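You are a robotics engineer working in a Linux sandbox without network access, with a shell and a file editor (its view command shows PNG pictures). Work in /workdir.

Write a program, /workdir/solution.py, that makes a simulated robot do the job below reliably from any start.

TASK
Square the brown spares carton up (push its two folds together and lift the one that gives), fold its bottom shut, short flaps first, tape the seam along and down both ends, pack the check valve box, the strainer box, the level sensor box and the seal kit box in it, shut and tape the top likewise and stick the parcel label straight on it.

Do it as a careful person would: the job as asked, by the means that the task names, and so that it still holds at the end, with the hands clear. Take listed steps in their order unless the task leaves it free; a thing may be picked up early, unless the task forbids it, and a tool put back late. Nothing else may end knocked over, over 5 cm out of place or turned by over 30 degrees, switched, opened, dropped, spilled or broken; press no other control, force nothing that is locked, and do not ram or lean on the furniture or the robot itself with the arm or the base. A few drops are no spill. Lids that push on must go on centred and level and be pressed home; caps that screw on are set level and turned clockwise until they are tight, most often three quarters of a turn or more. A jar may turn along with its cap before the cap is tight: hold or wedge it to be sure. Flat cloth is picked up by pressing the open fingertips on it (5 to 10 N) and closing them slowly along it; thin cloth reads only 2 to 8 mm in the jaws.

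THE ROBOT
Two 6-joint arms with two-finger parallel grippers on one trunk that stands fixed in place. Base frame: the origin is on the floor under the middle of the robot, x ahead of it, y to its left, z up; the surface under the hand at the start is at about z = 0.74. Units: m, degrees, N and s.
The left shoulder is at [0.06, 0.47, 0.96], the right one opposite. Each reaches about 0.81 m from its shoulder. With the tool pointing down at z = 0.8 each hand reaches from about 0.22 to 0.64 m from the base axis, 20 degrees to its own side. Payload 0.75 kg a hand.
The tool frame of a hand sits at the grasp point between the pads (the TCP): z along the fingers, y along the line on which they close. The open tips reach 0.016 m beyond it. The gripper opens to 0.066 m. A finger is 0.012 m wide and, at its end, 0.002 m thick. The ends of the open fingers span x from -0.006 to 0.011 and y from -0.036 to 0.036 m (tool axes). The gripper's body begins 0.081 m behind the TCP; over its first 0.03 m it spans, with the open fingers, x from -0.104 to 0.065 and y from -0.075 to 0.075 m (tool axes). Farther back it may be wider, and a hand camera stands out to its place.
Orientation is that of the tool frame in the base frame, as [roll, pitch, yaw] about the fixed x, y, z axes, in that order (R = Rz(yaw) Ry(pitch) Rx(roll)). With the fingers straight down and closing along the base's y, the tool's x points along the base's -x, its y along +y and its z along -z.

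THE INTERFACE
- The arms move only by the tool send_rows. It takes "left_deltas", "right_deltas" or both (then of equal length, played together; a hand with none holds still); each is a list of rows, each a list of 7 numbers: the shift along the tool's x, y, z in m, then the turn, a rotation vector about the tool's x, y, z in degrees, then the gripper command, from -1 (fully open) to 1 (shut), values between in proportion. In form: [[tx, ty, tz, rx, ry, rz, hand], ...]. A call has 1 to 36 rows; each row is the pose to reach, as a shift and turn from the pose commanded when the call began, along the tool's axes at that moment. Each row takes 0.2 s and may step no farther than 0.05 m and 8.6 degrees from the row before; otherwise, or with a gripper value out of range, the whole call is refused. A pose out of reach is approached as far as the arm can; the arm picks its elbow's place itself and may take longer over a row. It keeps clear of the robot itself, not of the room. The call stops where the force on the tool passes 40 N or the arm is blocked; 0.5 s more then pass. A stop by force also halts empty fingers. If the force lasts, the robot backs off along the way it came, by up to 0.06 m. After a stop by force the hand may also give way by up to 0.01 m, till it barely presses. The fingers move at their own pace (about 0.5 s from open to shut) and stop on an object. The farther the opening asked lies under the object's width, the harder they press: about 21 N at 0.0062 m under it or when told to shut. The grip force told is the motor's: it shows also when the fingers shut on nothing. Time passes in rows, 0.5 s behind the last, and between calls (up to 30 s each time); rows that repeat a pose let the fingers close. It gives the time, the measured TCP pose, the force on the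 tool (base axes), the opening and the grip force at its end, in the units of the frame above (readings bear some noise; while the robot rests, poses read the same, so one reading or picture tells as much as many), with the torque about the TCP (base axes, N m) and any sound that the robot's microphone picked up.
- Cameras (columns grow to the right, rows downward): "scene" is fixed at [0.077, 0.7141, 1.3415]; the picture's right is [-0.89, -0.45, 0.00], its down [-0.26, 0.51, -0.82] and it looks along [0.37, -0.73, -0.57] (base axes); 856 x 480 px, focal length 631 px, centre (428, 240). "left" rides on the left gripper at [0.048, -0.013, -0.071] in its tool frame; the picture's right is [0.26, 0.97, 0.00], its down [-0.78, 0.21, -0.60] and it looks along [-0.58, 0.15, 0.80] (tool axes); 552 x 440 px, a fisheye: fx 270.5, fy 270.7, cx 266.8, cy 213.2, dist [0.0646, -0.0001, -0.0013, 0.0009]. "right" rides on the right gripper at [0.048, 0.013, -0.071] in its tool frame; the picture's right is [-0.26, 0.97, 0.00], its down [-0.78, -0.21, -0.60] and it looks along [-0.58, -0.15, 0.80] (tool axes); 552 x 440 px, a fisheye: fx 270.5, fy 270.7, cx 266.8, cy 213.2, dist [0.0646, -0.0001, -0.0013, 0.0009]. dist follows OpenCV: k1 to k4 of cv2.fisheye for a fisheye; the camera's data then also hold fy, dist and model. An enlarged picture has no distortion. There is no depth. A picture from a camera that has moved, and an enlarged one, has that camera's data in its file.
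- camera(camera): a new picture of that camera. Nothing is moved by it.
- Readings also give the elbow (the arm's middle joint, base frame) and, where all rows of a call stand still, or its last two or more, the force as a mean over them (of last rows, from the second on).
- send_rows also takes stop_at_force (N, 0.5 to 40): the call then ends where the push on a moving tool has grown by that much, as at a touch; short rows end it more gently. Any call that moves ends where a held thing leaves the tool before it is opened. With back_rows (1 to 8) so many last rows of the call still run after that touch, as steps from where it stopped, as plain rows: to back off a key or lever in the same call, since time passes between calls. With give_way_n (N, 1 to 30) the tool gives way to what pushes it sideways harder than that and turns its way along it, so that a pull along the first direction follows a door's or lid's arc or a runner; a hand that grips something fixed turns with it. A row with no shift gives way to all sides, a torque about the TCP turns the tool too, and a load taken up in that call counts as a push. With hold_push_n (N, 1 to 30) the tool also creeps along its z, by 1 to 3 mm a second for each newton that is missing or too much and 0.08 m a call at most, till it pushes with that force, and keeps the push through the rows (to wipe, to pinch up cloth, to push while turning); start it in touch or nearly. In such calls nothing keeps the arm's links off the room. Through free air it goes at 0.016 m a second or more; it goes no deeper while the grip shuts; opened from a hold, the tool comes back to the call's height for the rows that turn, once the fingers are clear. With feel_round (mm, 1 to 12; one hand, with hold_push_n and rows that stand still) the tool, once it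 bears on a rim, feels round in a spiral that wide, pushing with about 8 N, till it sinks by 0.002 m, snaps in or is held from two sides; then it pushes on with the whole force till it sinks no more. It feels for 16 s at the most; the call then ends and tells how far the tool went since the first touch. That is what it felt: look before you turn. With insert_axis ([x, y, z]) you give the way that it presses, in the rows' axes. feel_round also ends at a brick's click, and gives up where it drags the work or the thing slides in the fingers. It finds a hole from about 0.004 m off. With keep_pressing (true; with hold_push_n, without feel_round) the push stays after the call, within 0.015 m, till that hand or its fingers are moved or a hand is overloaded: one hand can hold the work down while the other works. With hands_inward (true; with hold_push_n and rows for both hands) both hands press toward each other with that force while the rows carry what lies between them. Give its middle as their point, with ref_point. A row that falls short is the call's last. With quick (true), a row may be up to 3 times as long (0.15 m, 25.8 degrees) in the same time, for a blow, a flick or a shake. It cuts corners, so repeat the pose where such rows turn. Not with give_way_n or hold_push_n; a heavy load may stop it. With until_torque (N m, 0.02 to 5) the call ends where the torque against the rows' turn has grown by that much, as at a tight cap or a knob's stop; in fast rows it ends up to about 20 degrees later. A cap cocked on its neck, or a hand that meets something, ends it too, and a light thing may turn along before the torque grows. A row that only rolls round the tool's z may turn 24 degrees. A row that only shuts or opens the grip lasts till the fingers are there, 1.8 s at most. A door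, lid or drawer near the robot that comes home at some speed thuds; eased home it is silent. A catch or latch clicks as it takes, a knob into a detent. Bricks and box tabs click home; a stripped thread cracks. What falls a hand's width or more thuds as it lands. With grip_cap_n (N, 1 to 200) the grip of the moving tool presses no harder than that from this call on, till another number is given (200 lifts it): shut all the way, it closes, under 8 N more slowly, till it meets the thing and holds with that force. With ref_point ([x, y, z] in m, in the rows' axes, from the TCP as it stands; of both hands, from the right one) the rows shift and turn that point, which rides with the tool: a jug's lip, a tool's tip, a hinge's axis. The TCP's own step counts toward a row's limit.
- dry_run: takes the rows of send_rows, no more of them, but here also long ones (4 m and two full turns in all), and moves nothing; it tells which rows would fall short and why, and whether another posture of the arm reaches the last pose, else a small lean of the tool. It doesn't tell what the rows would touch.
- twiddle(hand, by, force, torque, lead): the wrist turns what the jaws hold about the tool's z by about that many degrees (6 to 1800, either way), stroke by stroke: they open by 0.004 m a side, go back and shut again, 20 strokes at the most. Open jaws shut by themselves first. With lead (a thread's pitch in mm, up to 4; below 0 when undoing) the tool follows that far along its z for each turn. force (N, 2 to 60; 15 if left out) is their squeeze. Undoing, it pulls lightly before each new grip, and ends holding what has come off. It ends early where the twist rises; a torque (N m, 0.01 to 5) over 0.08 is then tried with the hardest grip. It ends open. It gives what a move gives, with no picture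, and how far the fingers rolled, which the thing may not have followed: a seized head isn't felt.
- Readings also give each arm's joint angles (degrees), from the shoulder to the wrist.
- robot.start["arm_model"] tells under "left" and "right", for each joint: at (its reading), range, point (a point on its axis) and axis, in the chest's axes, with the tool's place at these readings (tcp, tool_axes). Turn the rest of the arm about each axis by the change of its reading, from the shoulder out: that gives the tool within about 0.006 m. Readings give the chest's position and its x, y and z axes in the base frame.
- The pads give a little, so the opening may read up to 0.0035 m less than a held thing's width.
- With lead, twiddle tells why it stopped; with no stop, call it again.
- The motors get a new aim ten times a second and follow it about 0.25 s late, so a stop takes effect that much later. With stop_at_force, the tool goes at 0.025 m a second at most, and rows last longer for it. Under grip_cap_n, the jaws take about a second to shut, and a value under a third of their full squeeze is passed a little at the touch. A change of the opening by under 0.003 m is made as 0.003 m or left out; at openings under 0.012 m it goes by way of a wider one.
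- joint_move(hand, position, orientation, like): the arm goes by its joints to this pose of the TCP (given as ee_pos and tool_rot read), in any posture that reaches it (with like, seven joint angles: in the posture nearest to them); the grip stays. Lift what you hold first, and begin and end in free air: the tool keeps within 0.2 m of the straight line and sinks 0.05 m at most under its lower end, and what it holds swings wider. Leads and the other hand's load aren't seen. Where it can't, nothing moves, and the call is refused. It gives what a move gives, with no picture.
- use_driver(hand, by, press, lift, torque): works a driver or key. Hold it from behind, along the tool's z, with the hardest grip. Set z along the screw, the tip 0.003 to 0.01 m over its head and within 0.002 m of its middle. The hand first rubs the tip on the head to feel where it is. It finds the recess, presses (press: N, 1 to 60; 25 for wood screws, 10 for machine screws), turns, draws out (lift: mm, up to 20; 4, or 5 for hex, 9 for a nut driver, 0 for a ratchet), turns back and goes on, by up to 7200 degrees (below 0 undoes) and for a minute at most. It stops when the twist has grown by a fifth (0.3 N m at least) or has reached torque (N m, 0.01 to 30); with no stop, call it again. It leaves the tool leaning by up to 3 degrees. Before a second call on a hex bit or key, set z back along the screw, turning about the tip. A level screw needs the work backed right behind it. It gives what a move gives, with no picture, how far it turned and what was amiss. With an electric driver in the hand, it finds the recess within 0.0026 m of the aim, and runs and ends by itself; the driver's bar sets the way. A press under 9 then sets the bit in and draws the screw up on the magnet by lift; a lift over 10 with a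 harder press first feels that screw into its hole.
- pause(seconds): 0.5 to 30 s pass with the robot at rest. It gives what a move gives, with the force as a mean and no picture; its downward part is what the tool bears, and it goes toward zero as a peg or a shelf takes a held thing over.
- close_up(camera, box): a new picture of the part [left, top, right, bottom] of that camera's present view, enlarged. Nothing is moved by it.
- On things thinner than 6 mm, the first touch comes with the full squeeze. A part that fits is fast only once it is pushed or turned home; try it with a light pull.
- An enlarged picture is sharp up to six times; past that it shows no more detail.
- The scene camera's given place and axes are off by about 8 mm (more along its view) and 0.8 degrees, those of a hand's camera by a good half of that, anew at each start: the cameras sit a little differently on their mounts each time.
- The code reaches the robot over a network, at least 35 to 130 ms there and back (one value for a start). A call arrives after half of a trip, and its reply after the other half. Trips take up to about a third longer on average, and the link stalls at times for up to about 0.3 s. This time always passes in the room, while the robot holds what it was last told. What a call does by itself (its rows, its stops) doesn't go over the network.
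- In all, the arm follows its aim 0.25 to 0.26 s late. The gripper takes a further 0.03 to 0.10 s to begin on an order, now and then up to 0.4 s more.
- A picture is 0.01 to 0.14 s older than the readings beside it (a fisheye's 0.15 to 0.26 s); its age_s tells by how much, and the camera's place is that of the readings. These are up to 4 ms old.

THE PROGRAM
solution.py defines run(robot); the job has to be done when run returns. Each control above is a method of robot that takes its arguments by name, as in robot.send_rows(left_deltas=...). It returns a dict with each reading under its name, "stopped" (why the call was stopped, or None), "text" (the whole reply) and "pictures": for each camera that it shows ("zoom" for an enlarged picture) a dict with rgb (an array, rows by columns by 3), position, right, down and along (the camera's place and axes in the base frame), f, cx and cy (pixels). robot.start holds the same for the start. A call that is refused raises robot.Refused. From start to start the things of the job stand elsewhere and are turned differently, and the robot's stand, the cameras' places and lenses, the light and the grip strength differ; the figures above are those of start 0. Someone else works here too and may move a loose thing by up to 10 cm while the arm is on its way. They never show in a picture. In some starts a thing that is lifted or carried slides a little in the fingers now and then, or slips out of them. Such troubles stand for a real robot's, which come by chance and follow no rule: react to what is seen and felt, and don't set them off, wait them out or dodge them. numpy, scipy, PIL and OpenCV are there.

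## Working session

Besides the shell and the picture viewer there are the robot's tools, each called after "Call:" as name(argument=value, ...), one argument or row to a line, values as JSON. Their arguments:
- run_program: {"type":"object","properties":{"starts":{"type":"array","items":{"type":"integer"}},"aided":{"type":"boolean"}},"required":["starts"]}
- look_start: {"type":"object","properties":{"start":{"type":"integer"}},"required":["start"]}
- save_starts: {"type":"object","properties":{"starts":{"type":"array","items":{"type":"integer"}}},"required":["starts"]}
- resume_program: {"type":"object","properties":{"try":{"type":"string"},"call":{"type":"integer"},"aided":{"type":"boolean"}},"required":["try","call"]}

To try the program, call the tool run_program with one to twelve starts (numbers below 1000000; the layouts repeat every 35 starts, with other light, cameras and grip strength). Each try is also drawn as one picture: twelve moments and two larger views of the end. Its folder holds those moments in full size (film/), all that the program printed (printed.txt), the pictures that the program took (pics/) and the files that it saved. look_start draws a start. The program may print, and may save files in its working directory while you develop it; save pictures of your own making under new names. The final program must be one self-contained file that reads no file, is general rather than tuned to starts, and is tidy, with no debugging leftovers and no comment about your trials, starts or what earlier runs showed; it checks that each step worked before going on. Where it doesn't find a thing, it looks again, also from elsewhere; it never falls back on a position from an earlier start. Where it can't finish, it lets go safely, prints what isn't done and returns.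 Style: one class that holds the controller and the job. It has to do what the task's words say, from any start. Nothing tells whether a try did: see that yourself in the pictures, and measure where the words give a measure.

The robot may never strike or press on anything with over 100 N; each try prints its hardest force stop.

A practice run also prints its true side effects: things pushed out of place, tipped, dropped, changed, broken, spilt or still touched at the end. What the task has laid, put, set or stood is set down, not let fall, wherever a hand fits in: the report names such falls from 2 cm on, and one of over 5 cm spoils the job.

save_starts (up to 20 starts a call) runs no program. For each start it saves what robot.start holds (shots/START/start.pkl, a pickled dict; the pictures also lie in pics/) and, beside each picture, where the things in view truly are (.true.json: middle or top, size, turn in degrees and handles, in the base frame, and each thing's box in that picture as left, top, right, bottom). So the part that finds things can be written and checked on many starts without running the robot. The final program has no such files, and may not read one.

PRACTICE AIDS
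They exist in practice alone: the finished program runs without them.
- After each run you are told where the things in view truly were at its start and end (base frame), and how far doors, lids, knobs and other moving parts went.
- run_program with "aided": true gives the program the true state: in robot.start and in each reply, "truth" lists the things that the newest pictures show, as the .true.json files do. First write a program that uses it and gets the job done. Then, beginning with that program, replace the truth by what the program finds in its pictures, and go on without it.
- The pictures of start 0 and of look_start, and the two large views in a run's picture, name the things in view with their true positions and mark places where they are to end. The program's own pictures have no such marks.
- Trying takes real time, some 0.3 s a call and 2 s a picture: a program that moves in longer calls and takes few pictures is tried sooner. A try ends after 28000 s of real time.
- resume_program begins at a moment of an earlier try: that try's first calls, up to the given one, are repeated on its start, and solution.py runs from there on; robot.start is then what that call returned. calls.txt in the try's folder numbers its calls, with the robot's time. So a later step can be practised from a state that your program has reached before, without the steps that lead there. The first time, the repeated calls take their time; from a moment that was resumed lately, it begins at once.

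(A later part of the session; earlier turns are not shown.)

```bash
cd /workdir && wc -l src/*.py dev/devtail.py dev/mock.py && cat src/00_geom.py src/20_motion.py
```

```text
  309 src/00_geom.py
  318 src/10_vision.py
  288 src/20_motion.py
   66 src/30_look.py
  147 src/35_find.py
   71 src/45_plan.py
  175 src/50_carton.py
  118 src/55_boxes.py
  113 src/60_tape.py
   47 src/65_label.py
   54 src/70_job.py
  114 dev/devtail.py
   62 dev/mock.py
 1882 total
"""Erects, tapes, packs and labels a carton with two soft arms."""
from functools import lru_cache, partial

import cv2
import numpy as np
from scipy.ndimage import gaussian_filter1d
from scipy.spatial.distance import cdist
from scipy.spatial.transform import Rotation

TABLE = 0.74
PLATE = 0.84
UP = np.array([0.0, 0.0, 1.0])
SIDE = {"left": 1, "right": -1}
SHOULDER = {hand: np.array([0.06, 0.47 * s, 0.96]) for hand, s in SIDE.items()}
OWN_END = {"left": 0, "right": 180}
OTHER = {"left": "right", "right": "left"}
LOW = np.array([-125.0, -104, 2, -175, -105, -175])
HIGH = np.array([135.0, 70, 153, 175, 126, 175])
GIVE = np.array([0.6, 0.21, 0.25, 0.6, 0.5, 0.6])
JAW = 0.066
TIP = 0.016

# What calibration finds for an arm, and how far off that may be: joint offsets (degrees), the joints' flex
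# under weight (degrees per N m), and the camera's shift (mm) and turn (degrees) on its mount.
ERRORS = np.array([0, 0, 0, 0, 0, 0, 0, 0.03, 0, 0.1, 0.2, 0, 0, 0, 0, 0, 0, 0])
LEEWAY = np.array([1.2, 0.8, 0.8, 2.5, 2, 2.5, 0.01, 0.08, 0.1, 0.3, 0.4, 0.1, 3, 3, 5, 0.5, 0.5, 0.5])

# The carton. Its frame lies on the table under its middle, x along the seam toward the left hand.
LONG, WIDE, WALL, FLAP = 0.22, 0.15, 0.096, 0.075
END = 0.113
SHUT = {"bottom": 0.174, "top": 0.1}

# The tape gun as it lies: x along the handle toward the roller, z up.
ROLLER, ROLLER_RADIUS = np.array([0.1415, -0.0505, 0]), 0.012
GUN_HEIGHT, GUN_MASS = 0.029, 0.45
GUN_OUTLINE = np.array([(x, y, z) for z in (-0.027, 0.025) for x, y in (
    (-0.154, -0.017), (-0.016, 0.01), (0, 0.047), (0.037, 0.063), (0.09, 0.03), (0.154, -0.05), (0.135, -0.063))])

# The boxes in packing order, and where each goes in the carton.
BOXES = {"check valve": (0.07, 0.045, 0.035), "strainer": (0.06, 0.04, 0.04),
         "level sensor": (0.08, 0.04, 0.03), "seal kit": (0.055, 0.045, 0.028)}
SLOTS = {"check valve": (0.016, -0.029), "strainer": (0.022, 0.031),
         "level sensor": (-0.055, 0.032), "seal kit": (-0.06, -0.03)}
LABEL, LABEL_HEIGHT = (0.076, 0.114), 0.075


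class Trouble(Exception):
    """A step could not be done."""


# ---------------------------------------------------------------- geometry

def vec(*values):
    return np.array(values, float)


def unit(v):
    v = np.asarray(v, float)
    return v / np.linalg.norm(v, axis=-1, keepdims=True)


def sin(degrees):
    return np.sin(np.radians(degrees))


def cos(degrees):
    return np.cos(np.radians(degrees))


def heading(v):
    return np.degrees(np.arctan2(v[1], v[0]))


def wrap(degrees, period=360):
    return (degrees + period / 2) % period - period / 2


def rx(degrees):
    c, s = cos(degrees), sin(degrees)
    return np.array([[1, 0, 0], [0, c, -s], [0, s, c]])


def ry(degrees):
    c, s = cos(degrees), sin(degrees)
    return np.array([[c, 0, s], [0, 1, 0], [-s, 0, c]])


def rz(degrees):
    c, s = cos(degrees), sin(degrees)
    return np.array([[c, -s, 0], [s, c, 0], [0, 0, 1]])


def turn(rotvec):
    return cv2.Rodrigues(np.radians(np.asarray(rotvec, float)))[0]


def turn_of(matrix):
    return Rotation.from_matrix(matrix[:3, :3]).as_rotvec(degrees=True)


def pose(position=(0, 0, 0), matrix=None):
    frame = np.eye(4)
    frame[:3, 3] = position
    if matrix is not None:
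        frame[:3, :3] = matrix
    return frame


def inv(frame):
    return pose(-frame[:3, :3].T @ frame[:3, 3], frame[:3, :3].T)


def carry(frame, points):
    return np.asarray(points, float) @ frame[:3, :3].T + frame[:3, 3]


def shifted(frame, by):
    return pose(frame[:3, 3] + np.asarray(by, float), frame[:3, :3])


def blend(a, b, share):
    return pose(a[:3, 3] + (b[:3, 3] - a[:3, 3]) * share,
                a[:3, :3] @ turn(turn_of(inv(a) @ b) * share))


def aim(z, x=None, y=None):
    """Axes with the given z, and with x or y as near to the given one as can be."""
    z = unit(z)
    x = unit(np.cross(y, z)) if x is None else unit(x - z * (np.asarray(x) @ z))
    return np.column_stack([x, np.cross(z, x), z])


def tool_at(place, matrix, point=(0, 0, 0)):
    """The tool pose that brings a point of the tool to a place."""
    return pose(np.asarray(place, float) - matrix @ np.asarray(point, float), matrix)


def on_table(x, y, yaw, height=0.0):
    return pose((x, y, TABLE + height), rz(yaw))


def yaw_of(frame):
    return heading(frame[:3, 0])


def apart(a, b):
    """How far a thing's rim has moved between two of its frames."""
    return np.linalg.norm(a[:2, 3] - b[:2, 3]) + abs(wrap(yaw_of(a) - yaw_of(b))) / 1000


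def block(frame, low, high):
    """An obstacle that spans from low to high in a frame."""
    low, high = np.asarray(low, float), np.asarray(high, float)
    return inv(frame @ pose((low + high) / 2)), (high - low) / 2


def distances(blocks, points):
    """How far each point lies outside each block (below 0: inside)."""
    frames, halves = np.array([b[0] for b in blocks]), np.array([b[1] for b in blocks])
    out = np.abs(points @ frames[:, :3, :3].transpose(0, 2, 1) + frames[:, None, :3, 3]) - halves[:, None]
    return np.linalg.norm(np.maximum(out, 0), axis=2) + np.minimum(out.max(2), 0)


def outline(first, last, half, z=0.02):
    """Points round a rectangle that runs from first to last along x."""
    xs, ys = [np.linspace(a, b, 2 + int((b - a) / 0.025)) for a, b in ((first, last), (-half, half))]
    return np.array([(x, y, z) for x in xs for y in (-half, half)] + [(x, y, z) for x in (first, last) for y in ys])


def leaning(tilt, toward, camera="across"):
    """Tool axes that point down and lean back toward a heading, with the hand's camera across, under or over."""
    back = vec(cos(toward), sin(toward), 0)
    front = {"across": np.cross(UP, back), "under": back - UP, "over": UP - back}[camera]
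    return aim(-back * sin(tilt) - UP * cos(tilt), front)


def spread(ways, step, twist):
    """Closely spaced poses along ways of equal length, the same number for each."""
    poses = [[] for _ in ways]
    for leg in range(len(ways[0]) - 1):
        moves = [inv(way[leg]) @ way[leg + 1] for way in ways]
        count = max(max(np.linalg.norm(m[:3, 3]) / step, np.linalg.norm(turn_of(m)) / twist) for m in moves)
        count = max(1, int(np.ceil(count - 1e-6)))
        for way, some in zip(ways, poses):
            some += [blend(way[leg], way[leg + 1], (i + 1) / count) for i in range(count)]
    return poses


def nudge(values):
    """A small pose from a shift in mm and a turn in degrees."""
    return pose(np.asarray(values[:3]) / 1000, turn(values[3:6]))


ROLLS = (pose(), pose(matrix=rz(180)))
CORNERS = np.array([(x, y, z) for x in (-1, 1) for y in (-1, 1) for z in (-1, 1)])


# -------------------------------------------------------------- kinematics

def links(hand, q):
    """Tool pose, joint axes and joint places at the joint angles q."""
    s = SIDE[hand]
    waist = rz(-s * q[0])
    upper = waist @ ry(q[1])
    fore = upper @ ry(q[2])
    rolled = fore @ rz(-s * q[3])
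    bent = rolled @ ry(q[4])
    shoulder = SHOULDER[hand]
    elbow = shoulder + upper @ vec(0.06, 0, 0.3)
    wrist = elbow + 0.3 * fore[:, 2]
    tool = pose(wrist + 0.2 * bent[:, 2], bent @ rz(-s * q[5]))
    axes = [-s * UP, waist[:, 1], waist[:, 1], -s * fore[:, 2], rolled[:, 1], -s * bent[:, 2]]
    return tool, np.array(axes), np.array([shoulder, shoulder, elbow, wrist, wrist, wrist])


def forward(hand, q):
    return links(hand, q)[0]


def stretch(hand, tool):
    """How far the wrist is from the shoulder."""
    return np.linalg.norm(tool[:3, 3] - 0.2 * tool[:3, 2] - SHOULDER[hand])


def inverse(hand, tool, near=None, margin=3.0):
    """Joint angles for a tool pose (the wrist posture nearest to near), or None."""
    s = SIDE[hand]
    w = tool[:3, 3] - 0.2 * tool[:3, 2] - SHOULDER[hand]
    out, far, upper = np.hypot(w[0], w[1]), np.linalg.norm(w), np.hypot(0.06, 0.3)
    if not 0.1 < far < 0.602:
        return None
    lean = np.degrees(np.arctan2(out, w[2]) - np.arccos((far ** 2 + upper ** 2 - 0.09) / (2 * far * upper)))
    q1, q2 = -s * heading(w), lean - heading((0.3, 0.06))
    q3 = heading((w[2] - upper * cos(lean), out - upper * sin(lean))) % 360 - q2
    m = (rz(-s * q1) @ ry(q2 + q3)).T @ tool[:3, :3]
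    q4, q6 = -s * heading(m[:2, 2]), -s * heading((-m[2, 0], m[2, 1]))
    q5 = np.degrees(np.arccos(np.clip(m[2, 2], -1, 1)))
    both = [vec(q1, q2, q3, wrap(q4), q5, wrap(q6)), vec(q1, q2, q3, wrap(q4 + 180), -q5, wrap(q6 + 180))]
    if near is None:
        q = min(both, key=lambda q: abs(q[3]))
    else:
        q = min(both, key=lambda q: np.abs(q - near)[3:5].sum())
    return q if (q > LOW + margin).all() and (q < HIGH - margin).all() else None


def trace(hand, q, poses):
    """The joint path from q through closely spaced poses, or None."""
    path = [q]
    for tool in poses:
        path.append(inverse(hand, tool, path[-1], 1.5))
        if path[-1] is None or np.abs(path[-1] - path[-2]).max() > 60:
            return None
    return path[1:]


def postures(hand, way):
    """The joint paths along a way, one for each wrist posture that can follow it."""
    q = inverse(hand, way[0], None, -360)
    if q is None:
        return []
    poses = way[:1] + spread([way], 0.03, 10)[0]
    paths = [trace(hand, first, poses) for first in (q, vec(*q[:3], wrap(q[3] + 180), -q[4], wrap(q[5] + 180)))]
    return [np.array(path) for path in paths if path]


def strain(path):
    """How near a joint path comes to limits, to a straight elbow or to a straight wrist (0: not near)."""
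    limit = np.minimum(path - LOW, HIGH - path).min()
    return (max(0, 12 - limit) / 6) ** 2 + (max(0, 60 - path[:, 2].min()) / 12) ** 2 + (
        max(0, 20 - np.abs(path[:, 4]).min()) / 10) ** 2


def weight_torques(hand, q, load=None):
    """Torque of the arm's own weight, and of a load (mass, place in the tool), on each joint."""
    tool, axes, places = links(hand, q)
    shoulder, elbow, wrist = places[1:4]
    masses = [(1, 0.80, shoulder + 0.65 * (elbow - shoulder)), (2, 0.32, elbow + 0.35 * (wrist - elbow)),
              (3, 0.41, elbow + 0.85 * (wrist - elbow)), (4, 0.12, carry(tool, (0, 0, -0.15))),
              (5, 0.55, carry(tool, (-0.015, 0, -0.1)))]
    if load is not None:
        masses.append((5, load[0], carry(tool, load[1])))
    torques = np.zeros(6)
    for last, mass, place in masses:
        lever = place - places[:last + 1]
        torques[:last + 1] += 9.81 * mass * (axes[:last + 1, 1] * lever[:, 0] - axes[:last + 1, 0] * lever[:, 1])
    return torques


def push_torques(hand, q, force, point=(0, 0, 0)):
    """The joint torques with which a point of the tool exerts a force."""
    tool, axes, places = links(hand, q)
    return (axes * np.cross(carry(tool, point) - places, force)).sum(1)


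@lru_cache(maxsize=None)
def hand_points(opening=JAW):
    """Outermost points of the gripper in the tool frame."""
    points = []
    for s in (-1, 1):
        points += [(x, s * (opening / 2 + 0.002), 0.016) for x in (-0.006, 0.008)]
        points += [(x, s * (opening / 2 + y), -0.058) for x in (-0.031, 0.028) for y in (0.006, 0.028)]
        points += [(x, s * (opening / 2 + y), -0.02) for x in (-0.018, 0.018) for y in (0.003, 0.014)]
        points += [(x, s * 0.075, z) for x in (-0.025, 0.025) for z in (-0.078, -0.105)]
        points += [(x, s * 0.025, z) for x in (0.04, 0.065) for z in (-0.07, -0.095)]
        points += [(x, s * 0.022, z) for x in (-0.115, -0.06) for z in (-0.088, -0.135)]
        points += [(x, s * 0.035, z) for x in (-0.035, 0.035) for z in (-0.15, -0.22)]
    return np.array(points)


# --------------------------------------------------------------- the robot

class CartonPacker:
    """The controller of both arms, and the job."""

    def __init__(self, robot):
        self.robot = robot
        self.reading = robot.start
        self.heard = []
        self.errors = {hand: ERRORS.copy() for hand in SIDE}
        self.mount = {hand: inv(self.read_pose(hand)) @ camera_pose(robot.start["pictures"][hand]) for hand in SIDE}
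        self.table_tint = {}
        self.load = {hand: None for hand in SIDE}
        self.cargo = {hand: np.zeros((0, 3)) for hand in SIDE}
        self.gap = {hand: JAW for hand in SIDE}
        self.push = {hand: np.zeros(3) for hand in SIDE}
        self.tip = {hand: np.zeros(3) for hand in SIDE}
        self.command = {hand: self.read_pose(hand) for hand in SIDE}
        self.goal = {hand: self.joints(hand) for hand in SIDE}
        self.drag = {hand: np.zeros(6) for hand in SIDE}
        self.trim = {hand: np.zeros(6) for hand in SIDE}
        self.adrift = {hand: True for hand in SIDE}
        self.blocks = {"table": block(pose(), (0, -2, 0), (2, 2, TABLE)),
                       "stand": block(pose(), (-1, -0.7, 0), (0.18, 0.7, PLATE))}
        self.things, self.forms, self.models = {}, dict.fromkeys(MODELS, ()), dict(MODELS)

    # ---- readings

    def call(self, name, **arguments):
        reply = getattr(self.robot, name)(**arguments)
        self.reading = {**self.reading, **reply}
        self.heard += str(reply.get("heard", "")).replace(",", " ").split()
        return reply

    def read_pose(self, hand):
        axes = Rotation.from_euler("xyz", self.reading[hand + "_tool_rot"], degrees=True)
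        return pose(self.reading[hand + "_ee_pos"], axes.as_matrix())

    def read_joints(self, hand):
        return np.delete(np.array(self.reading[hand + "_joint angles"], float), 2)

    def joint_error(self, hand, q):
        return self.errors[hand][:6] + self.errors[hand][6:12] * weight_torques(hand, q, self.load[hand])

    def joints(self, hand):
        """The true joint angles, as far as the calibration knows them."""
        q = self.read_joints(hand)
        return q + self.joint_error(hand, q)

    def where(self, hand):
        return forward(hand, self.joints(hand))

    def aimed(self, hand):
        return forward(hand, self.goal[hand])

    def opening(self, hand):
        return self.reading[hand + "_opening"]

    # ---- motion

    def command_for(self, hand, q, drag, push=(0, 0, 0)):
        """The pose to ask for, so that the joints come to rest at q despite sag, friction and a push."""
        torques = weight_torques(hand, q, self.load[hand])
        sag = vec(0, 0.21, 0.08, 0.6, 0.25, 0) * torques
        friction = vec(0.13, 0.5 + 0.06 * torques[1], 0.25, 0.1, 0.15, 0.15)
        asked = q - self.joint_error(hand, q) - sag + friction * drag + self.trim[hand]
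        asked += GIVE * push_torques(hand, q, push, self.tip[hand])
        asked[2] = max(asked[2], 19)
        return forward(hand, asked)

    def anchor(self, hand):
        """Makes the commanded pose known again, in free air."""
        q, self.trim[hand], self.drag[hand] = self.joints(hand), np.zeros(6), np.zeros(6)
        target = self.command_for(hand, q, 0)
        angles = Rotation.from_matrix(target[:3, :3]).as_euler("xyz", degrees=True)
        try:
            reply = self.call("joint_move", hand=hand, position=target[:3, 3].tolist(), orientation=angles.tolist(),
                              like=np.insert(q, 2, 0).tolist())
        except self.robot.Refused:
            return
        self.command[hand], self.goal[hand], self.adrift[hand] = target, q, bool(reply["stopped"])

    def follow(self, paths, gaps=None, pushes=None, rest=0):
        """Plays joint paths of one or both arms together.

        gaps are the jaws' openings: one value, or a list spread over the path.
        pushes are forces to exert; they build up along the path and then stay.
        """
        moving = max(len(path) for path in paths.values())
        steps = [{} for _ in range(moving + rest)]
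        for hand, path in paths.items():
            q, drag = self.goal[hand], self.drag[hand]
            gap = np.atleast_1d((gaps or {}).get(hand, self.gap[hand]))
            push = np.asarray((pushes or {}).get(hand, self.push[hand]), float)
            for i, step in enumerate(steps):
                goal, share = path[min(i, len(path) - 1)], min((i + 1) / moving, 1)
                drag = np.clip(drag + (goal - q) / 0.4, -1, 1)
                force = self.push[hand] + (push - self.push[hand]) * share
                step[hand] = (self.command_for(hand, goal, drag, force), goal, drag, force,
                              np.interp(share, np.linspace(0, 1, len(gap)), gap))
                q = goal
        stops = 0
        while steps:
            steps = self.bridged(steps)
            stopped = self.send(steps[:36])
            if not stopped:
                steps = steps[36:]
                continue
            stops += 1
            if stops > 1 or "force" not in stopped and "reach" not in stopped:
                raise Trouble(stopped)
            misses = [sum(np.abs(step[hand][1] - self.goal[hand]).sum() for hand in step) for step in steps[:36]]
            steps = steps[int(np.argmin(misses)) + 2 * ("reach" in stopped):]

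    def bridged(self, steps):
        """The steps, with more of them wherever one would be too long for a row."""
        hands, out = list(steps[0]), []
        last = {hand: self.command[hand] for hand in hands}
        for step in steps:
            between = spread([[last[hand], step[hand][0]] for hand in hands], 0.045, 8.2)
            out += [{hand: (poses[i], *step[hand][1:]) for hand, poses in zip(hands, between)}
                    for i in range(len(between[0]))]
            last = {hand: step[hand][0] for hand in hands}
        return out

    def send(self, steps):
        """Sends one call of rows and tells why it stopped, if it did."""
        rows = {}
        for hand in steps[0]:
            moves = [(inv(self.command[hand]) @ step[hand][0], 1 - 2 * step[hand][4] / JAW) for step in steps]
            rows[hand + "_deltas"] = [[*map(float, (*move[:3, 3], *turn_of(move), np.clip(grip, -1, 1)))]
                                      for move, grip in moves]
        reply = self.call("send_rows", **rows)
        stopped = reply["stopped"] or next((key for key in reply if "out of reach" in key), None)
        for hand, step in steps[-1].items():
            self.command[hand], self.goal[hand], self.drag[hand], self.push[hand], self.gap[hand] = step
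        for hand in SIDE:
            if stopped and (hand in steps[0] or hand in stopped):
                self.goal[hand], self.adrift[hand], self.push[hand] = self.joints(hand), True, np.zeros(3)
                self.command[hand] = self.read_pose(hand) if reply["stopped"] else self.command_for(
                    hand, self.goal[hand], self.drag[hand])
        return stopped

    def glide(self, left=None, right=None, step=0.02, twist=6.0, rest=1, **options):
        """Moves the tools along straight lines through the given poses."""
        ways = {hand: way if isinstance(way, list) else [way]
                for hand, way in (("left", left), ("right", right)) if way is not None}
        legs = max(len(way) for way in ways.values())
        ways = {hand: [self.aimed(hand)] + (way + [way[-1]] * legs)[:legs] for hand, way in ways.items()}
        paths = {}
        for hand, poses in zip(ways, spread(list(ways.values()), step, twist)):
            paths[hand] = trace(hand, self.goal[hand], poses)
            if paths[hand] is None:
                raise Trouble(f"the {hand} hand cannot reach {poses[-1][:3, 3].round(3)}")
        self.follow(paths, rest=rest, **options)

    def settle(self, *hands, within=0.002, rounds=3):
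        """Trims the command till the tools stand where they are aimed."""
        for _ in range(rounds):
            off = [hand for hand in hands
                   if np.linalg.norm(self.where(hand)[:3, 3] - self.aimed(hand)[:3, 3]) > within]
            if not off:
                break
            for hand in off:
                self.trim[hand] = np.clip(self.trim[hand] + 0.8 * (self.goal[hand] - self.joints(hand)), -1.5, 1.5)
            self.follow({hand: [self.goal[hand]] for hand in off}, rest=1)

    def jaws(self, left=None, right=None):
        gaps = {hand: gap for hand, gap in (("left", left), ("right", right)) if gap is not None}
        self.follow({hand: [self.goal[hand]] for hand in gaps}, gaps, rest=3)

    def press(self, hand, force):
        """Builds up a force, or lets it go, where the tool stands."""
        self.follow({hand: [self.goal[hand]] * 3}, pushes={hand: force}, rest=1)

    # ---- free travel

    def body(self, hand, q, gap=JAW):
        """Points of the hand, of what it holds and of the forearm, and the thickness round each."""
        tool, _, places = links(hand, q)
        points = np.vstack([carry(tool, np.vstack([hand_points(gap), self.cargo[hand]])),
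                            np.linspace(places[2], places[3], 7)])
        return points, 0.04 * (np.arange(len(points)) >= len(points) - 7)

    def room(self, hand, q, without=(), gap=JAW):
        """The free space between an arm and each obstacle, the other arm last."""
        points, thick = self.body(hand, q, gap)
        blocks = [value for name, value in self.blocks.items() if name not in without]
        space = (distances(blocks, points) - thick).min(1)
        if "arm" in without:
            return space
        other = "left" if hand == "right" else "right"
        others, thicker = self.body(other, self.goal[other])
        return np.append(space, (cdist(points, others) - thick[:, None] - thicker).min() - 0.02)

    def route(self, hand, goal):
        """Joint waypoints to the goal that keep clear of all obstacles."""
        start, lever = self.goal[hand], vec(10, 10, 8, 4, 4, 3) / 1000
        need = np.minimum(0.03, np.minimum(self.room(hand, start), self.room(hand, goal)) - 0.003)
        known = {}

        def free(a, b):
            key = (*a, *b)
            if key not in known:
                shares = np.linspace(0, 1, 3 + int(np.abs(b - a) @ lever / 0.04))[1:]
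                shares = shares[np.argsort(np.abs(shares - 0.5))]
                known[key] = all((self.room(hand, a + (b - a) * share) >= need).all() for share in shares)
            return known[key]

        def exits(q):
            tool = forward(hand, q)
            moves = [UP * 0.06, UP * 0.13, UP * 0.22, -tool[:3, 2] * 0.06, UP * 0.07 - tool[:3, 2] * 0.1]
            found = [inverse(hand, shifted(tool, move), q) for move in moves]
            found += [q - vec(0, more, 0, 0, 0, 0) for more in (15, 30, 50)]
            return [q] + [p for p in found if p is not None and abs(p[3] - q[3]) < 60 and p[1] > -70]

        ways = [[start, a, b, goal] for a in exits(start) for b in exits(goal)]
        ways.sort(key=lambda way: (np.abs(np.diff(way, axis=0)) @ lever).sum())
        chance = np.random.default_rng(0)
        for way in [ways[i] for i in chance.integers(len(ways), size=400)]:
            middle = (way[1] + way[2]) / 2 + chance.normal(size=6) * (20, 15, 20, 15, 25, 15) - (0, 20, 0, 0, 0, 0)
            ways.append(way[:2] + [np.clip(middle, LOW + (10, 35, 45, 10, 10, 10), HIGH - 20)] + way[2:])
        for way in ways:
            legs = [(a, b) for a, b in zip(way, way[1:]) if a is not b]
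            if all(free(a, b) for a, b in legs):
                return [b for _, b in legs]
        raise Trouble(f"the {hand} arm finds no free way")

    def travel(self, hand, goal, gap=None):
        """Moves an arm through free air to joint angles."""
        if self.adrift[hand]:
            self.anchor(hand)
        self.trim[hand], path = np.zeros(6), [self.goal[hand]]
        for end in self.route(hand, goal):
            probes = [forward(hand, q) for q in np.linspace(path[-1], end, 13)]
            moves = [inv(a) @ b for a, b in zip(probes, probes[1:])]
            count = 12 * max(max(np.linalg.norm(m[:3, 3]) / 0.035, np.linalg.norm(turn_of(m)) / 7) for m in moves)
            count = int(np.ceil(max(count, np.abs(end - path[-1]).max() / 10, 1)))
            path += list(np.linspace(path[-1], end, count + 1)[1:])
        self.follow({hand: path[1:]}, None if gap is None else {hand: gap}, {hand: np.zeros(3)}, rest=1)

    def effort(self, hand, path, without, gap=JAW):
        """How awkward a joint path is: near limits, or near things that are not being worked on."""
        blocks = [value for name, value in self.blocks.items() if name not in without]
        bodies = [self.body(hand, q, gap) for q in path[::-3]]
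        return strain(path) + max(np.maximum(0.012 + thick - distances(blocks, points), 0).sum()
                                  for points, thick in bodies) / 0.01

    def easiest(self, hand, ways, costs=None, without=("carton",), gap=JAW):
        """The cost and number of the easiest way, and the joint angles to begin it with."""
        costs = costs or [0] * len(ways)
        options = [(self.effort(hand, path, without, gap) + np.abs(path[0] - self.goal[hand]).sum() / 400 + costs[i],
                    i, path[0]) for i, way in enumerate(ways) for path in postures(hand, way)]
        return min(options, key=lambda option: option[0], default=(np.inf, None, None))

    def approach(self, hand, *ways, gap=None, **options):
        """Goes to the start of the easiest way, in a posture that can follow it. Tells which way that is."""
        _, which, first = self.easiest(hand, ways, gap=self.gap[hand] if gap is None else gap, **options)
        if first is None:
            raise Trouble(f"the {hand} hand cannot work at {ways[0][-1][:3, 3].round(3)}")
        self.travel(hand, first, gap)
        return which

    def line_up(self, name, tool, stations, gaps, styles=({},)):
        """Brings hands to the first station of a move on a thing, each in the style and roll that suit it best.

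        tool(hand, *station, **style) gives a pose; the result is that function with the choices made.
        """
        options, chosen = [(style, roll) for style in styles for roll in ROLLS], {}

        def approach():
            for hand, gap in gaps.items():
                ways = [[tool(hand, *station, **style) @ roll for station in stations] for style, roll in options]
                costs = [styles.index(style) / 4 for style, _ in options]
                chosen[hand] = options[self.approach(hand, *ways, gap=gap, costs=costs, without=(name,))]

        self.close_in(name, gaps, approach)
        return lambda hand, *station: tool(hand, *station, **chosen[hand][0]) @ chosen[hand][1]

    def both(self, tool, stations, **options):
        self.glide(*[[tool(hand, *station) for station in stations] for hand in SIDE], **options)

    def back_off(self, hand, by):
        self.glide(**{hand: shifted(self.aimed(hand), by)}, step=0.012, pushes={hand: np.zeros(3)})

    def park(self, hand):
        self.travel(hand, vec(-5, -25, 95, 0, 90, 0))
```

```bash
cd /workdir && cat src/45_plan.py src/50_carton.py
```

```text
    # ---- where to work

    def clearance(self, frame, points, names):
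        return distances([self.blocks[name] for name in names], carry(frame, points)).min()

    def inside(self, points):
        """How far points are from the table's edges."""
        return -distances([self.tabletop], points).max()

    def plan_places(self):
        """Chooses where the carton is squared, where it is folded and packed, and where it is taped."""
        fixed, start = ("label", "leaflet", "gun"), self.carton
        edge = 0.4 - self.inside(vec(0.4, -0.2, TABLE)[None])
        sheet, sweep = outline(-0.26, 0.11, 0.125), outline(-0.26, 0.23, 0.125)
        chisel, standing = outline(-0.38, -0.26, 0.04), outline(-0.13, 0.14, 0.1)
        pivot = outline(0.11, 0.26, 0.035)
        at_first = min(0.012, self.clearance(start, sheet, fixed))

        def lack(have, need, scale=0.01):
            return (max(0, need - have) / scale) ** 2

        def from_left(frame, point=(0, 0, 0)):
            return np.linalg.norm(carry(frame, point)[:2] - SHOULDER["left"][:2])

        def flat_cost(frame):
            cost = lack(self.clearance(frame, sweep, fixed), 0.02) + lack(self.clearance(frame, chisel, fixed), 0.03)
            cost += lack(self.clearance(frame, pivot, fixed), 0.015) + lack(0.61, from_left(frame, (0.11, 0, 0)))
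            cost += lack(carry(frame, [(0.11, 0.048, 0), (-0.26, 0.048, 0)])[:, 0].min(), edge + 0.03)
            cost += lack(self.clearance(blend(start, frame, 0.5), sheet, fixed), at_first, 0.005)
            return cost + (np.linalg.norm(frame[:2, 3] - (0.38, -0.1)) / 0.1) ** 2 + ((yaw_of(frame) - 92) / 15) ** 2

        def bench_cost(frame):
            cost = lack(self.clearance(frame, standing, fixed), 0.015) + lack(self.clearance(frame, pivot, fixed), 0.01)
            cost += lack(0.605, from_left(frame)) + lack(frame[0, 3], edge + 0.08)
            return cost + (np.linalg.norm(frame[:2, 3] - (0.37, -0.06)) / 0.1) ** 2 + ((yaw_of(frame) - 100) / 10) ** 2

        places = [on_table(x, y, yaw) for x in np.arange(0.3, 0.47, 0.015) for y in np.arange(-0.2, 0.04, 0.015)
                  for yaw in (78, 86, 93, 100, 107)]
        self.flat_place, self.bench = min(places, key=flat_cost), min(places, key=bench_cost)
        if flat_cost(start) < flat_cost(self.flat_place) + 0.5:
            self.flat_place = start
        out = np.clip(edge + 0.11, 0.385, 0.41)
        self.tape_places = {"bottom": on_table(out, -0.187, 125), "top": on_table(out, -0.213, 128)}

    def work_area(self):
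        """What has to be free of boxes for the carton and the hands."""
        areas = [(blend(self.carton, self.flat_place, share), (-0.26, -0.13), (0.13, 0.13)) for share in (0.3, 0.6)]
        areas += [(self.flat_place, (-0.26, -0.13), (0.18, 0.13)), (self.flat_place, (0, -0.05), (0.27, 0.05)),
                  (self.bench, (-0.13, -0.125), (0.15, 0.125)), (self.bench, (0, -0.05), (0.24, 0.05)),
                  (self.tape_places["bottom"], (-0.15, -0.11), (0.15, 0.1))]
        return [block(frame, (*low, 0), (*high, 0.1)) for frame, low, high in areas]

    def free_spot(self, name):
        """A place for a box that is off the work area, clear of other things and easy to reach."""
        size = BOXES[name]
        others = [value for key, value in self.blocks.items() if key not in (name, "table", "stand")]
        area, ring = self.work_area(), outline(-size[0] / 2, size[0] / 2, size[1] / 2, 0)
        fingers = outline(-0.02, 0.02, size[1] / 2 + 0.02, 0)

        def cost(frame):
            points = carry(frame, ring)
            margins = (distances(area, points).min() - 0.01, distances(others, points).min() - 0.03,
                       distances(others, carry(frame, fingers)).min() - 0.025,
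                       self.inside(points) - 0.03)
            away = np.linalg.norm(frame[:2, 3] - SHOULDER["left"][:2])
            return (np.minimum(margins, 0) ** 2).sum() / 0.01 ** 2 + ((away - 0.46) / 0.1) ** 2

        spots = [on_table(x, y, heading(SHOULDER["left"][:2] - (x, y)) + 25, size[2] / 2)
                 for x in np.arange(0.26, 0.63, 0.02) for y in np.arange(0.06, 0.6, 0.02)]
        return min(spots, key=cost)

    # ---- squaring and turning the carton

    def slide_flat(self, goal):
        """Slides the flat carton to the goal under two pressing fingertips."""

        def finger(hand, z, share=0.0, tilt=30):
            place = (0.06 if hand == "left" else -0.17, 0.02, z)
            return blend(self.carton, goal, share) @ tool_at(place, leaning(tilt, OWN_END[hand]), (0, 0, TIP))

        sliding = [(0.009, share) for share in np.linspace(0, 1, 5)]
        styles = [{"tilt": tilt} for tilt in (25, 40)]
        finger = self.line_up("carton", finger, [(0.1,), *sliding, (0.07, 1)], dict.fromkeys(SIDE, 0), styles)
        self.both(finger, [(0.025,)])
        self.settle(*SIDE)
        self.both(finger, sliding[:1], step=0.003, pushes=dict.fromkeys(SIDE, -UP * 4))
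        self.both(finger, sliding[1:], step=0.007, twist=2)
        self.both(finger, [(0.02, 1), (0.07, 1)], step=0.01, pushes=dict.fromkeys(SIDE, np.zeros(3)))
        self.note("carton", goal)

    def square_up(self):
        """Pushes the folds together, lifts the right one and bends the tube past square so that it stays open."""
        tips, table = {"left": (0, 0, TIP), "right": (0, 0.033, TIP)}, dict.fromkeys(SIDE, 0.0)

        def stop(x, z):
            return self.carton @ tool_at((x, 0, table["left"] + z), leaning(42, 0), tips["left"])

        def chisel(x, z, tilt=40):
            return self.carton @ tool_at((x, 0, table["right"] + z), leaning(tilt, 180) @ rz(180), tips["right"])

        def arc(angle, reach, tilt=40):
            return chisel(-LONG / 2 - reach * cos(angle), 0.0035 + reach * sin(angle), tilt)

        def over(angles):
            return [shifted(arc(angle, WIDE, 3), -UP * 0.011 * min(1, (150 - angle) / 40)) for angle in angles]

        def approach():
            self.approach("left", [stop(0.135, 0.12), stop(0.107, 0), stop(0.27, 0.15)], gap=0)
            self.approach("right", [chisel(-0.285, 0.12), arc(0, 0.15), arc(45, 0.15), arc(90, 0.15), *over((90, 145))], gap=JAW)

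        self.close_in("carton", SIDE, approach)
        self.glide(stop(0.13, 0.02), chisel(-0.28, 0.02))
        self.settle(*SIDE)
        self.glide(stop(0.13, -0.004), chisel(-0.28, -0.004), step=0.003, rest=2, pushes=dict.fromkeys(SIDE, -UP * 2))
        table = {hand: carry(inv(self.carton) @ self.where(hand), tips[hand])[2] - 0.001 for hand in SIDE}
        self.glide(stop(0.13, 0.02), chisel(-0.28, 0.02), step=0.006, pushes=dict.fromkeys(SIDE, np.zeros(3)))
        self.glide(stop(0.122, 0.0025), chisel(-0.272, 0.009), step=0.006)
        self.settle(*SIDE, within=0.001)
        self.glide(stop(0.107, 0.0025), chisel(-0.25, 0.009), step=0.004)
        self.glide(right=[arc(angle, 0.138) for angle in range(4, 21, 2)])
        self.glide(right=[arc(angle, 0.143 if angle < 61 else 0.146) for angle in range(22, 91, 4)])
        self.glide(right=arc(90, 0.146, 3))
        self.glide(right=arc(90, 0.139, 3), step=0.003)
        self.glide(left=[stop(0.135, 0.004), stop(0.16, 0.1), stop(0.27, 0.15)], step=0.015)
        self.glide(right=over(range(90, 146, 5)), step=0.01, rest=2)
        self.glide(right=over(range(145, 89, -5)), step=0.01)
        self.back_off("right", self.carton[:3, :3] @ vec(-0.02, 0, 0.04))
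        self.expect_carton(self.carton, tube_shape, 85)

    def turn_over(self, grip, roll, goal, level):
        """Squeezes the end walls between both hands, rolls the carton about its length and sets it down.

        grip is where the roll's axis passes through the carton, goal is the table frame under that axis at
        the end and level the axis's height there.
        """
        lift = max(grip[1], level) + 0.045

        def tip(hand, out, height, share=0.0, angle=0.0, toward=0, sense=1):
            axis = blend(self.carton @ pose((0, *grip)), goal, share)
            axis[2, 3] = TABLE + height
            if hand == "left":
                return axis @ tool_at((out, 0, 0), leaning(55, toward), (0, 0, TIP))
            if roll == 90:
                axes = rx(angle) @ leaning(90, 180) @ rz(180)
            else:
                axes = rx(sense * angle) @ leaning(90 - 14 * cos(angle), 180, "over")
            return axis @ tool_at((-out, 0, 0), axes, (0, 0, TIP))

        def squeeze(frame, force):
            return {hand: -SIDE[hand] * force * frame[:3, 0] for hand in SIDE}

        held = END - 0.002
        turning = [(held, lift, angle / roll, angle) for angle in np.arange(0, roll + 1, 15.0)]
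        stations = [(0.15, grip[1] + 0.03), (0.14, grip[1]), *turning, (held, level, 1, roll), (0.15, level, 1, roll)]
        styles = [{"toward": toward, "sense": sense} for toward in (0, -20, 20) for sense in (1, -1)]
        tip = self.line_up("carton", tip, stations, {"left": 0, "right": JAW}, styles)
        self.both(tip, stations[1:2])
        self.settle(*SIDE)
        self.both(tip, [(END + 0.004, grip[1])], step=0.005)
        self.both(tip, [(held, grip[1])], step=0.0015, pushes=squeeze(self.carton, 6))
        self.both(tip, turning[:1], step=0.008)
        self.both(tip, turning[1:], step=0.01, twist=5, pushes=squeeze(goal, 6))
        self.both(tip, [(held, level, 1, roll)], step=0.008)
        self.both(tip, [(END + 0.004, level, 1, roll)], step=0.0015, pushes=squeeze(goal, 0))
        self.both(tip, stations[-1:], step=0.008)

    # ---- flaps

    def splay_long_flaps(self):
        """Bends both long top flaps outward, to make room for a hand."""
        hinge = SHUT["top"] - 0.0025

        def finger(hand, angle, off=0.004, out=0.056):
            s = SIDE[hand]
            place = (0, s * (0.073 + out * sin(angle) - off * cos(angle)), hinge + out * cos(angle) + off * sin(angle))
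            return self.carton @ tool_at(place, leaning(48, OWN_END[hand], "under"), (0, 0, TIP))

        bend = [(angle,) for angle in range(0, 76, 5)]
        finger = self.line_up("carton", finger, [(0, 0.025, 0.13), *bend[::3]], dict.fromkeys(SIDE, 0))
        self.both(finger, [(0, 0.022)], step=0.012)
        self.settle(*SIDE)
        self.both(finger, bend, step=0.008)
        self.call("pause", seconds=10)
        self.both(finger, [*bend[:3:-2], (15, 0.015, 0.07), (5, 0.02, 0.13)])
        self.expect_carton(self.carton, standing_shape, SHUT["top"], 0, -42, -42, 0)

    def fold_short_flaps(self, side):
        """Bends both short flaps far in, so that they stay about level when let go."""
        hinge = SHUT[side] - 0.006

        def straddle(hand, angle, off=0.002, out=0.045):
            s = SIDE[hand]
            axes = leaning(np.interp(angle, (0, 60, 100, 150), (50, 45, 33, 20)), OWN_END[hand])
            place = (s * (LONG / 2 - out * sin(angle) + off * cos(angle)), 0, hinge + out * cos(angle) + off * sin(angle))
            return self.carton @ tool_at(place, axes, (0, 0.034 * np.sign(axes[2, 1]), TIP))

        bend = [(angle,) for angle in range(0, 141, 4)]
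        straddle = self.line_up("carton", straddle, [(0, 0.05), *bend[::4]], dict.fromkeys(SIDE, JAW))
        self.both(straddle, [(0, 0.015)])
        self.settle(*SIDE)
        self.both(straddle, bend[:18])
        self.both(straddle, bend[18:], pushes={hand: -2 * UP + 1.5 * s * self.carton[:3, 0] for hand, s in SIDE.items()})
        self.settle(*SIDE)
        self.call("pause", seconds=28)
        self.both(straddle, [*bend[:12:-3], (50, 0.04, 0.07)], pushes=dict.fromkeys(SIDE, np.zeros(3)))
        self.note("carton", self.carton, (*self.forms["carton"][:4], 83))

    def fold_long_flaps(self, side, goal):
        """Pinches and folds both long flaps, takes the carton to the goal and leaves the left hand holding them down."""
        shut = SHUT[side]

        def pinch(hand, share, back=0.0, way=0.0, rise=0.0):
            s, first = SIDE[hand], self.forms["carton"][2 + (hand == "right")]
            flap = blend(self.carton, goal, way) @ pose((0, s * 0.073, shut - 0.0025 + rise), rx(s * (first + (74 - first) * share)))
            return flap @ tool_at((s * 0.088, 0, 0.052), leaning(60, OWN_END[hand], "over"), (0, 0, back))

        def clamp(y, z):
            return goal @ tool_at((0.07, y, shut + z), leaning(45, 0, "under"), (0.006, 0, TIP))

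        folding = [(share, 0, 0, -0.003) for share in np.linspace(0, 1, 16)]
        moving = [(1, 0, way, 0) for way in np.linspace(0, 1, 5)]
        pinch = self.line_up("carton", pinch, [(0, 0.08), *folding[::3], *moving], dict.fromkeys(SIDE, 0.05))
        self.settle(*SIDE)
        self.both(pinch, [(0,)], step=0.01)
        self.settle(*SIDE)
        self.jaws(0, 0)
        self.both(pinch, folding, twist=5)
        self.both(pinch, moving, step=0.008, twist=3)
        self.settle(*SIDE, within=0.003)
        self.note("carton", goal)
        self.blocks["carton"] = block(goal, (-END, -0.08, 0), (END, 0.08, shut + 0.055))
        self.call("pause", seconds=10)
        eased = np.interp(42, (self.forms["carton"][2], 74), (0, 1))
        self.glide(left=[pinch("left", share, 0, 1) for share in np.linspace(0.97, eased, 6)], twist=5)
        self.jaws(left=0.025)
        self.glide(left=pinch("left", eased, 0.06, 1), step=0.015)
        self.approach("left", [clamp(0.012, 0.085), clamp(0, 0)], gap=JAW)
        self.glide(left=clamp(0.012, 0.055))
        self.settle("left")
        self.glide(left=[clamp(0.012, 0.038), clamp(0.005, 0.027), clamp(0, 0.017)], step=0.006, rest=2,
                   gaps={"left": [JAW, JAW, 0.055]}, pushes={"left": -UP * 6})
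        self.jaws(right=0.012)
        self.glide(right=[pinch("right", 0.95, 0.05, 1), pinch("right", 0.95, 0.09, 1, 0.04)], step=0.012)
        self.glide(left=clamp(0, 0), step=0.004, rest=2, gaps={"left": [0.055, 0.046]}, pushes={"left": -UP * 17})
        self.expect_carton(goal, standing_shape, shut, 0, 90, 90, 90)
```

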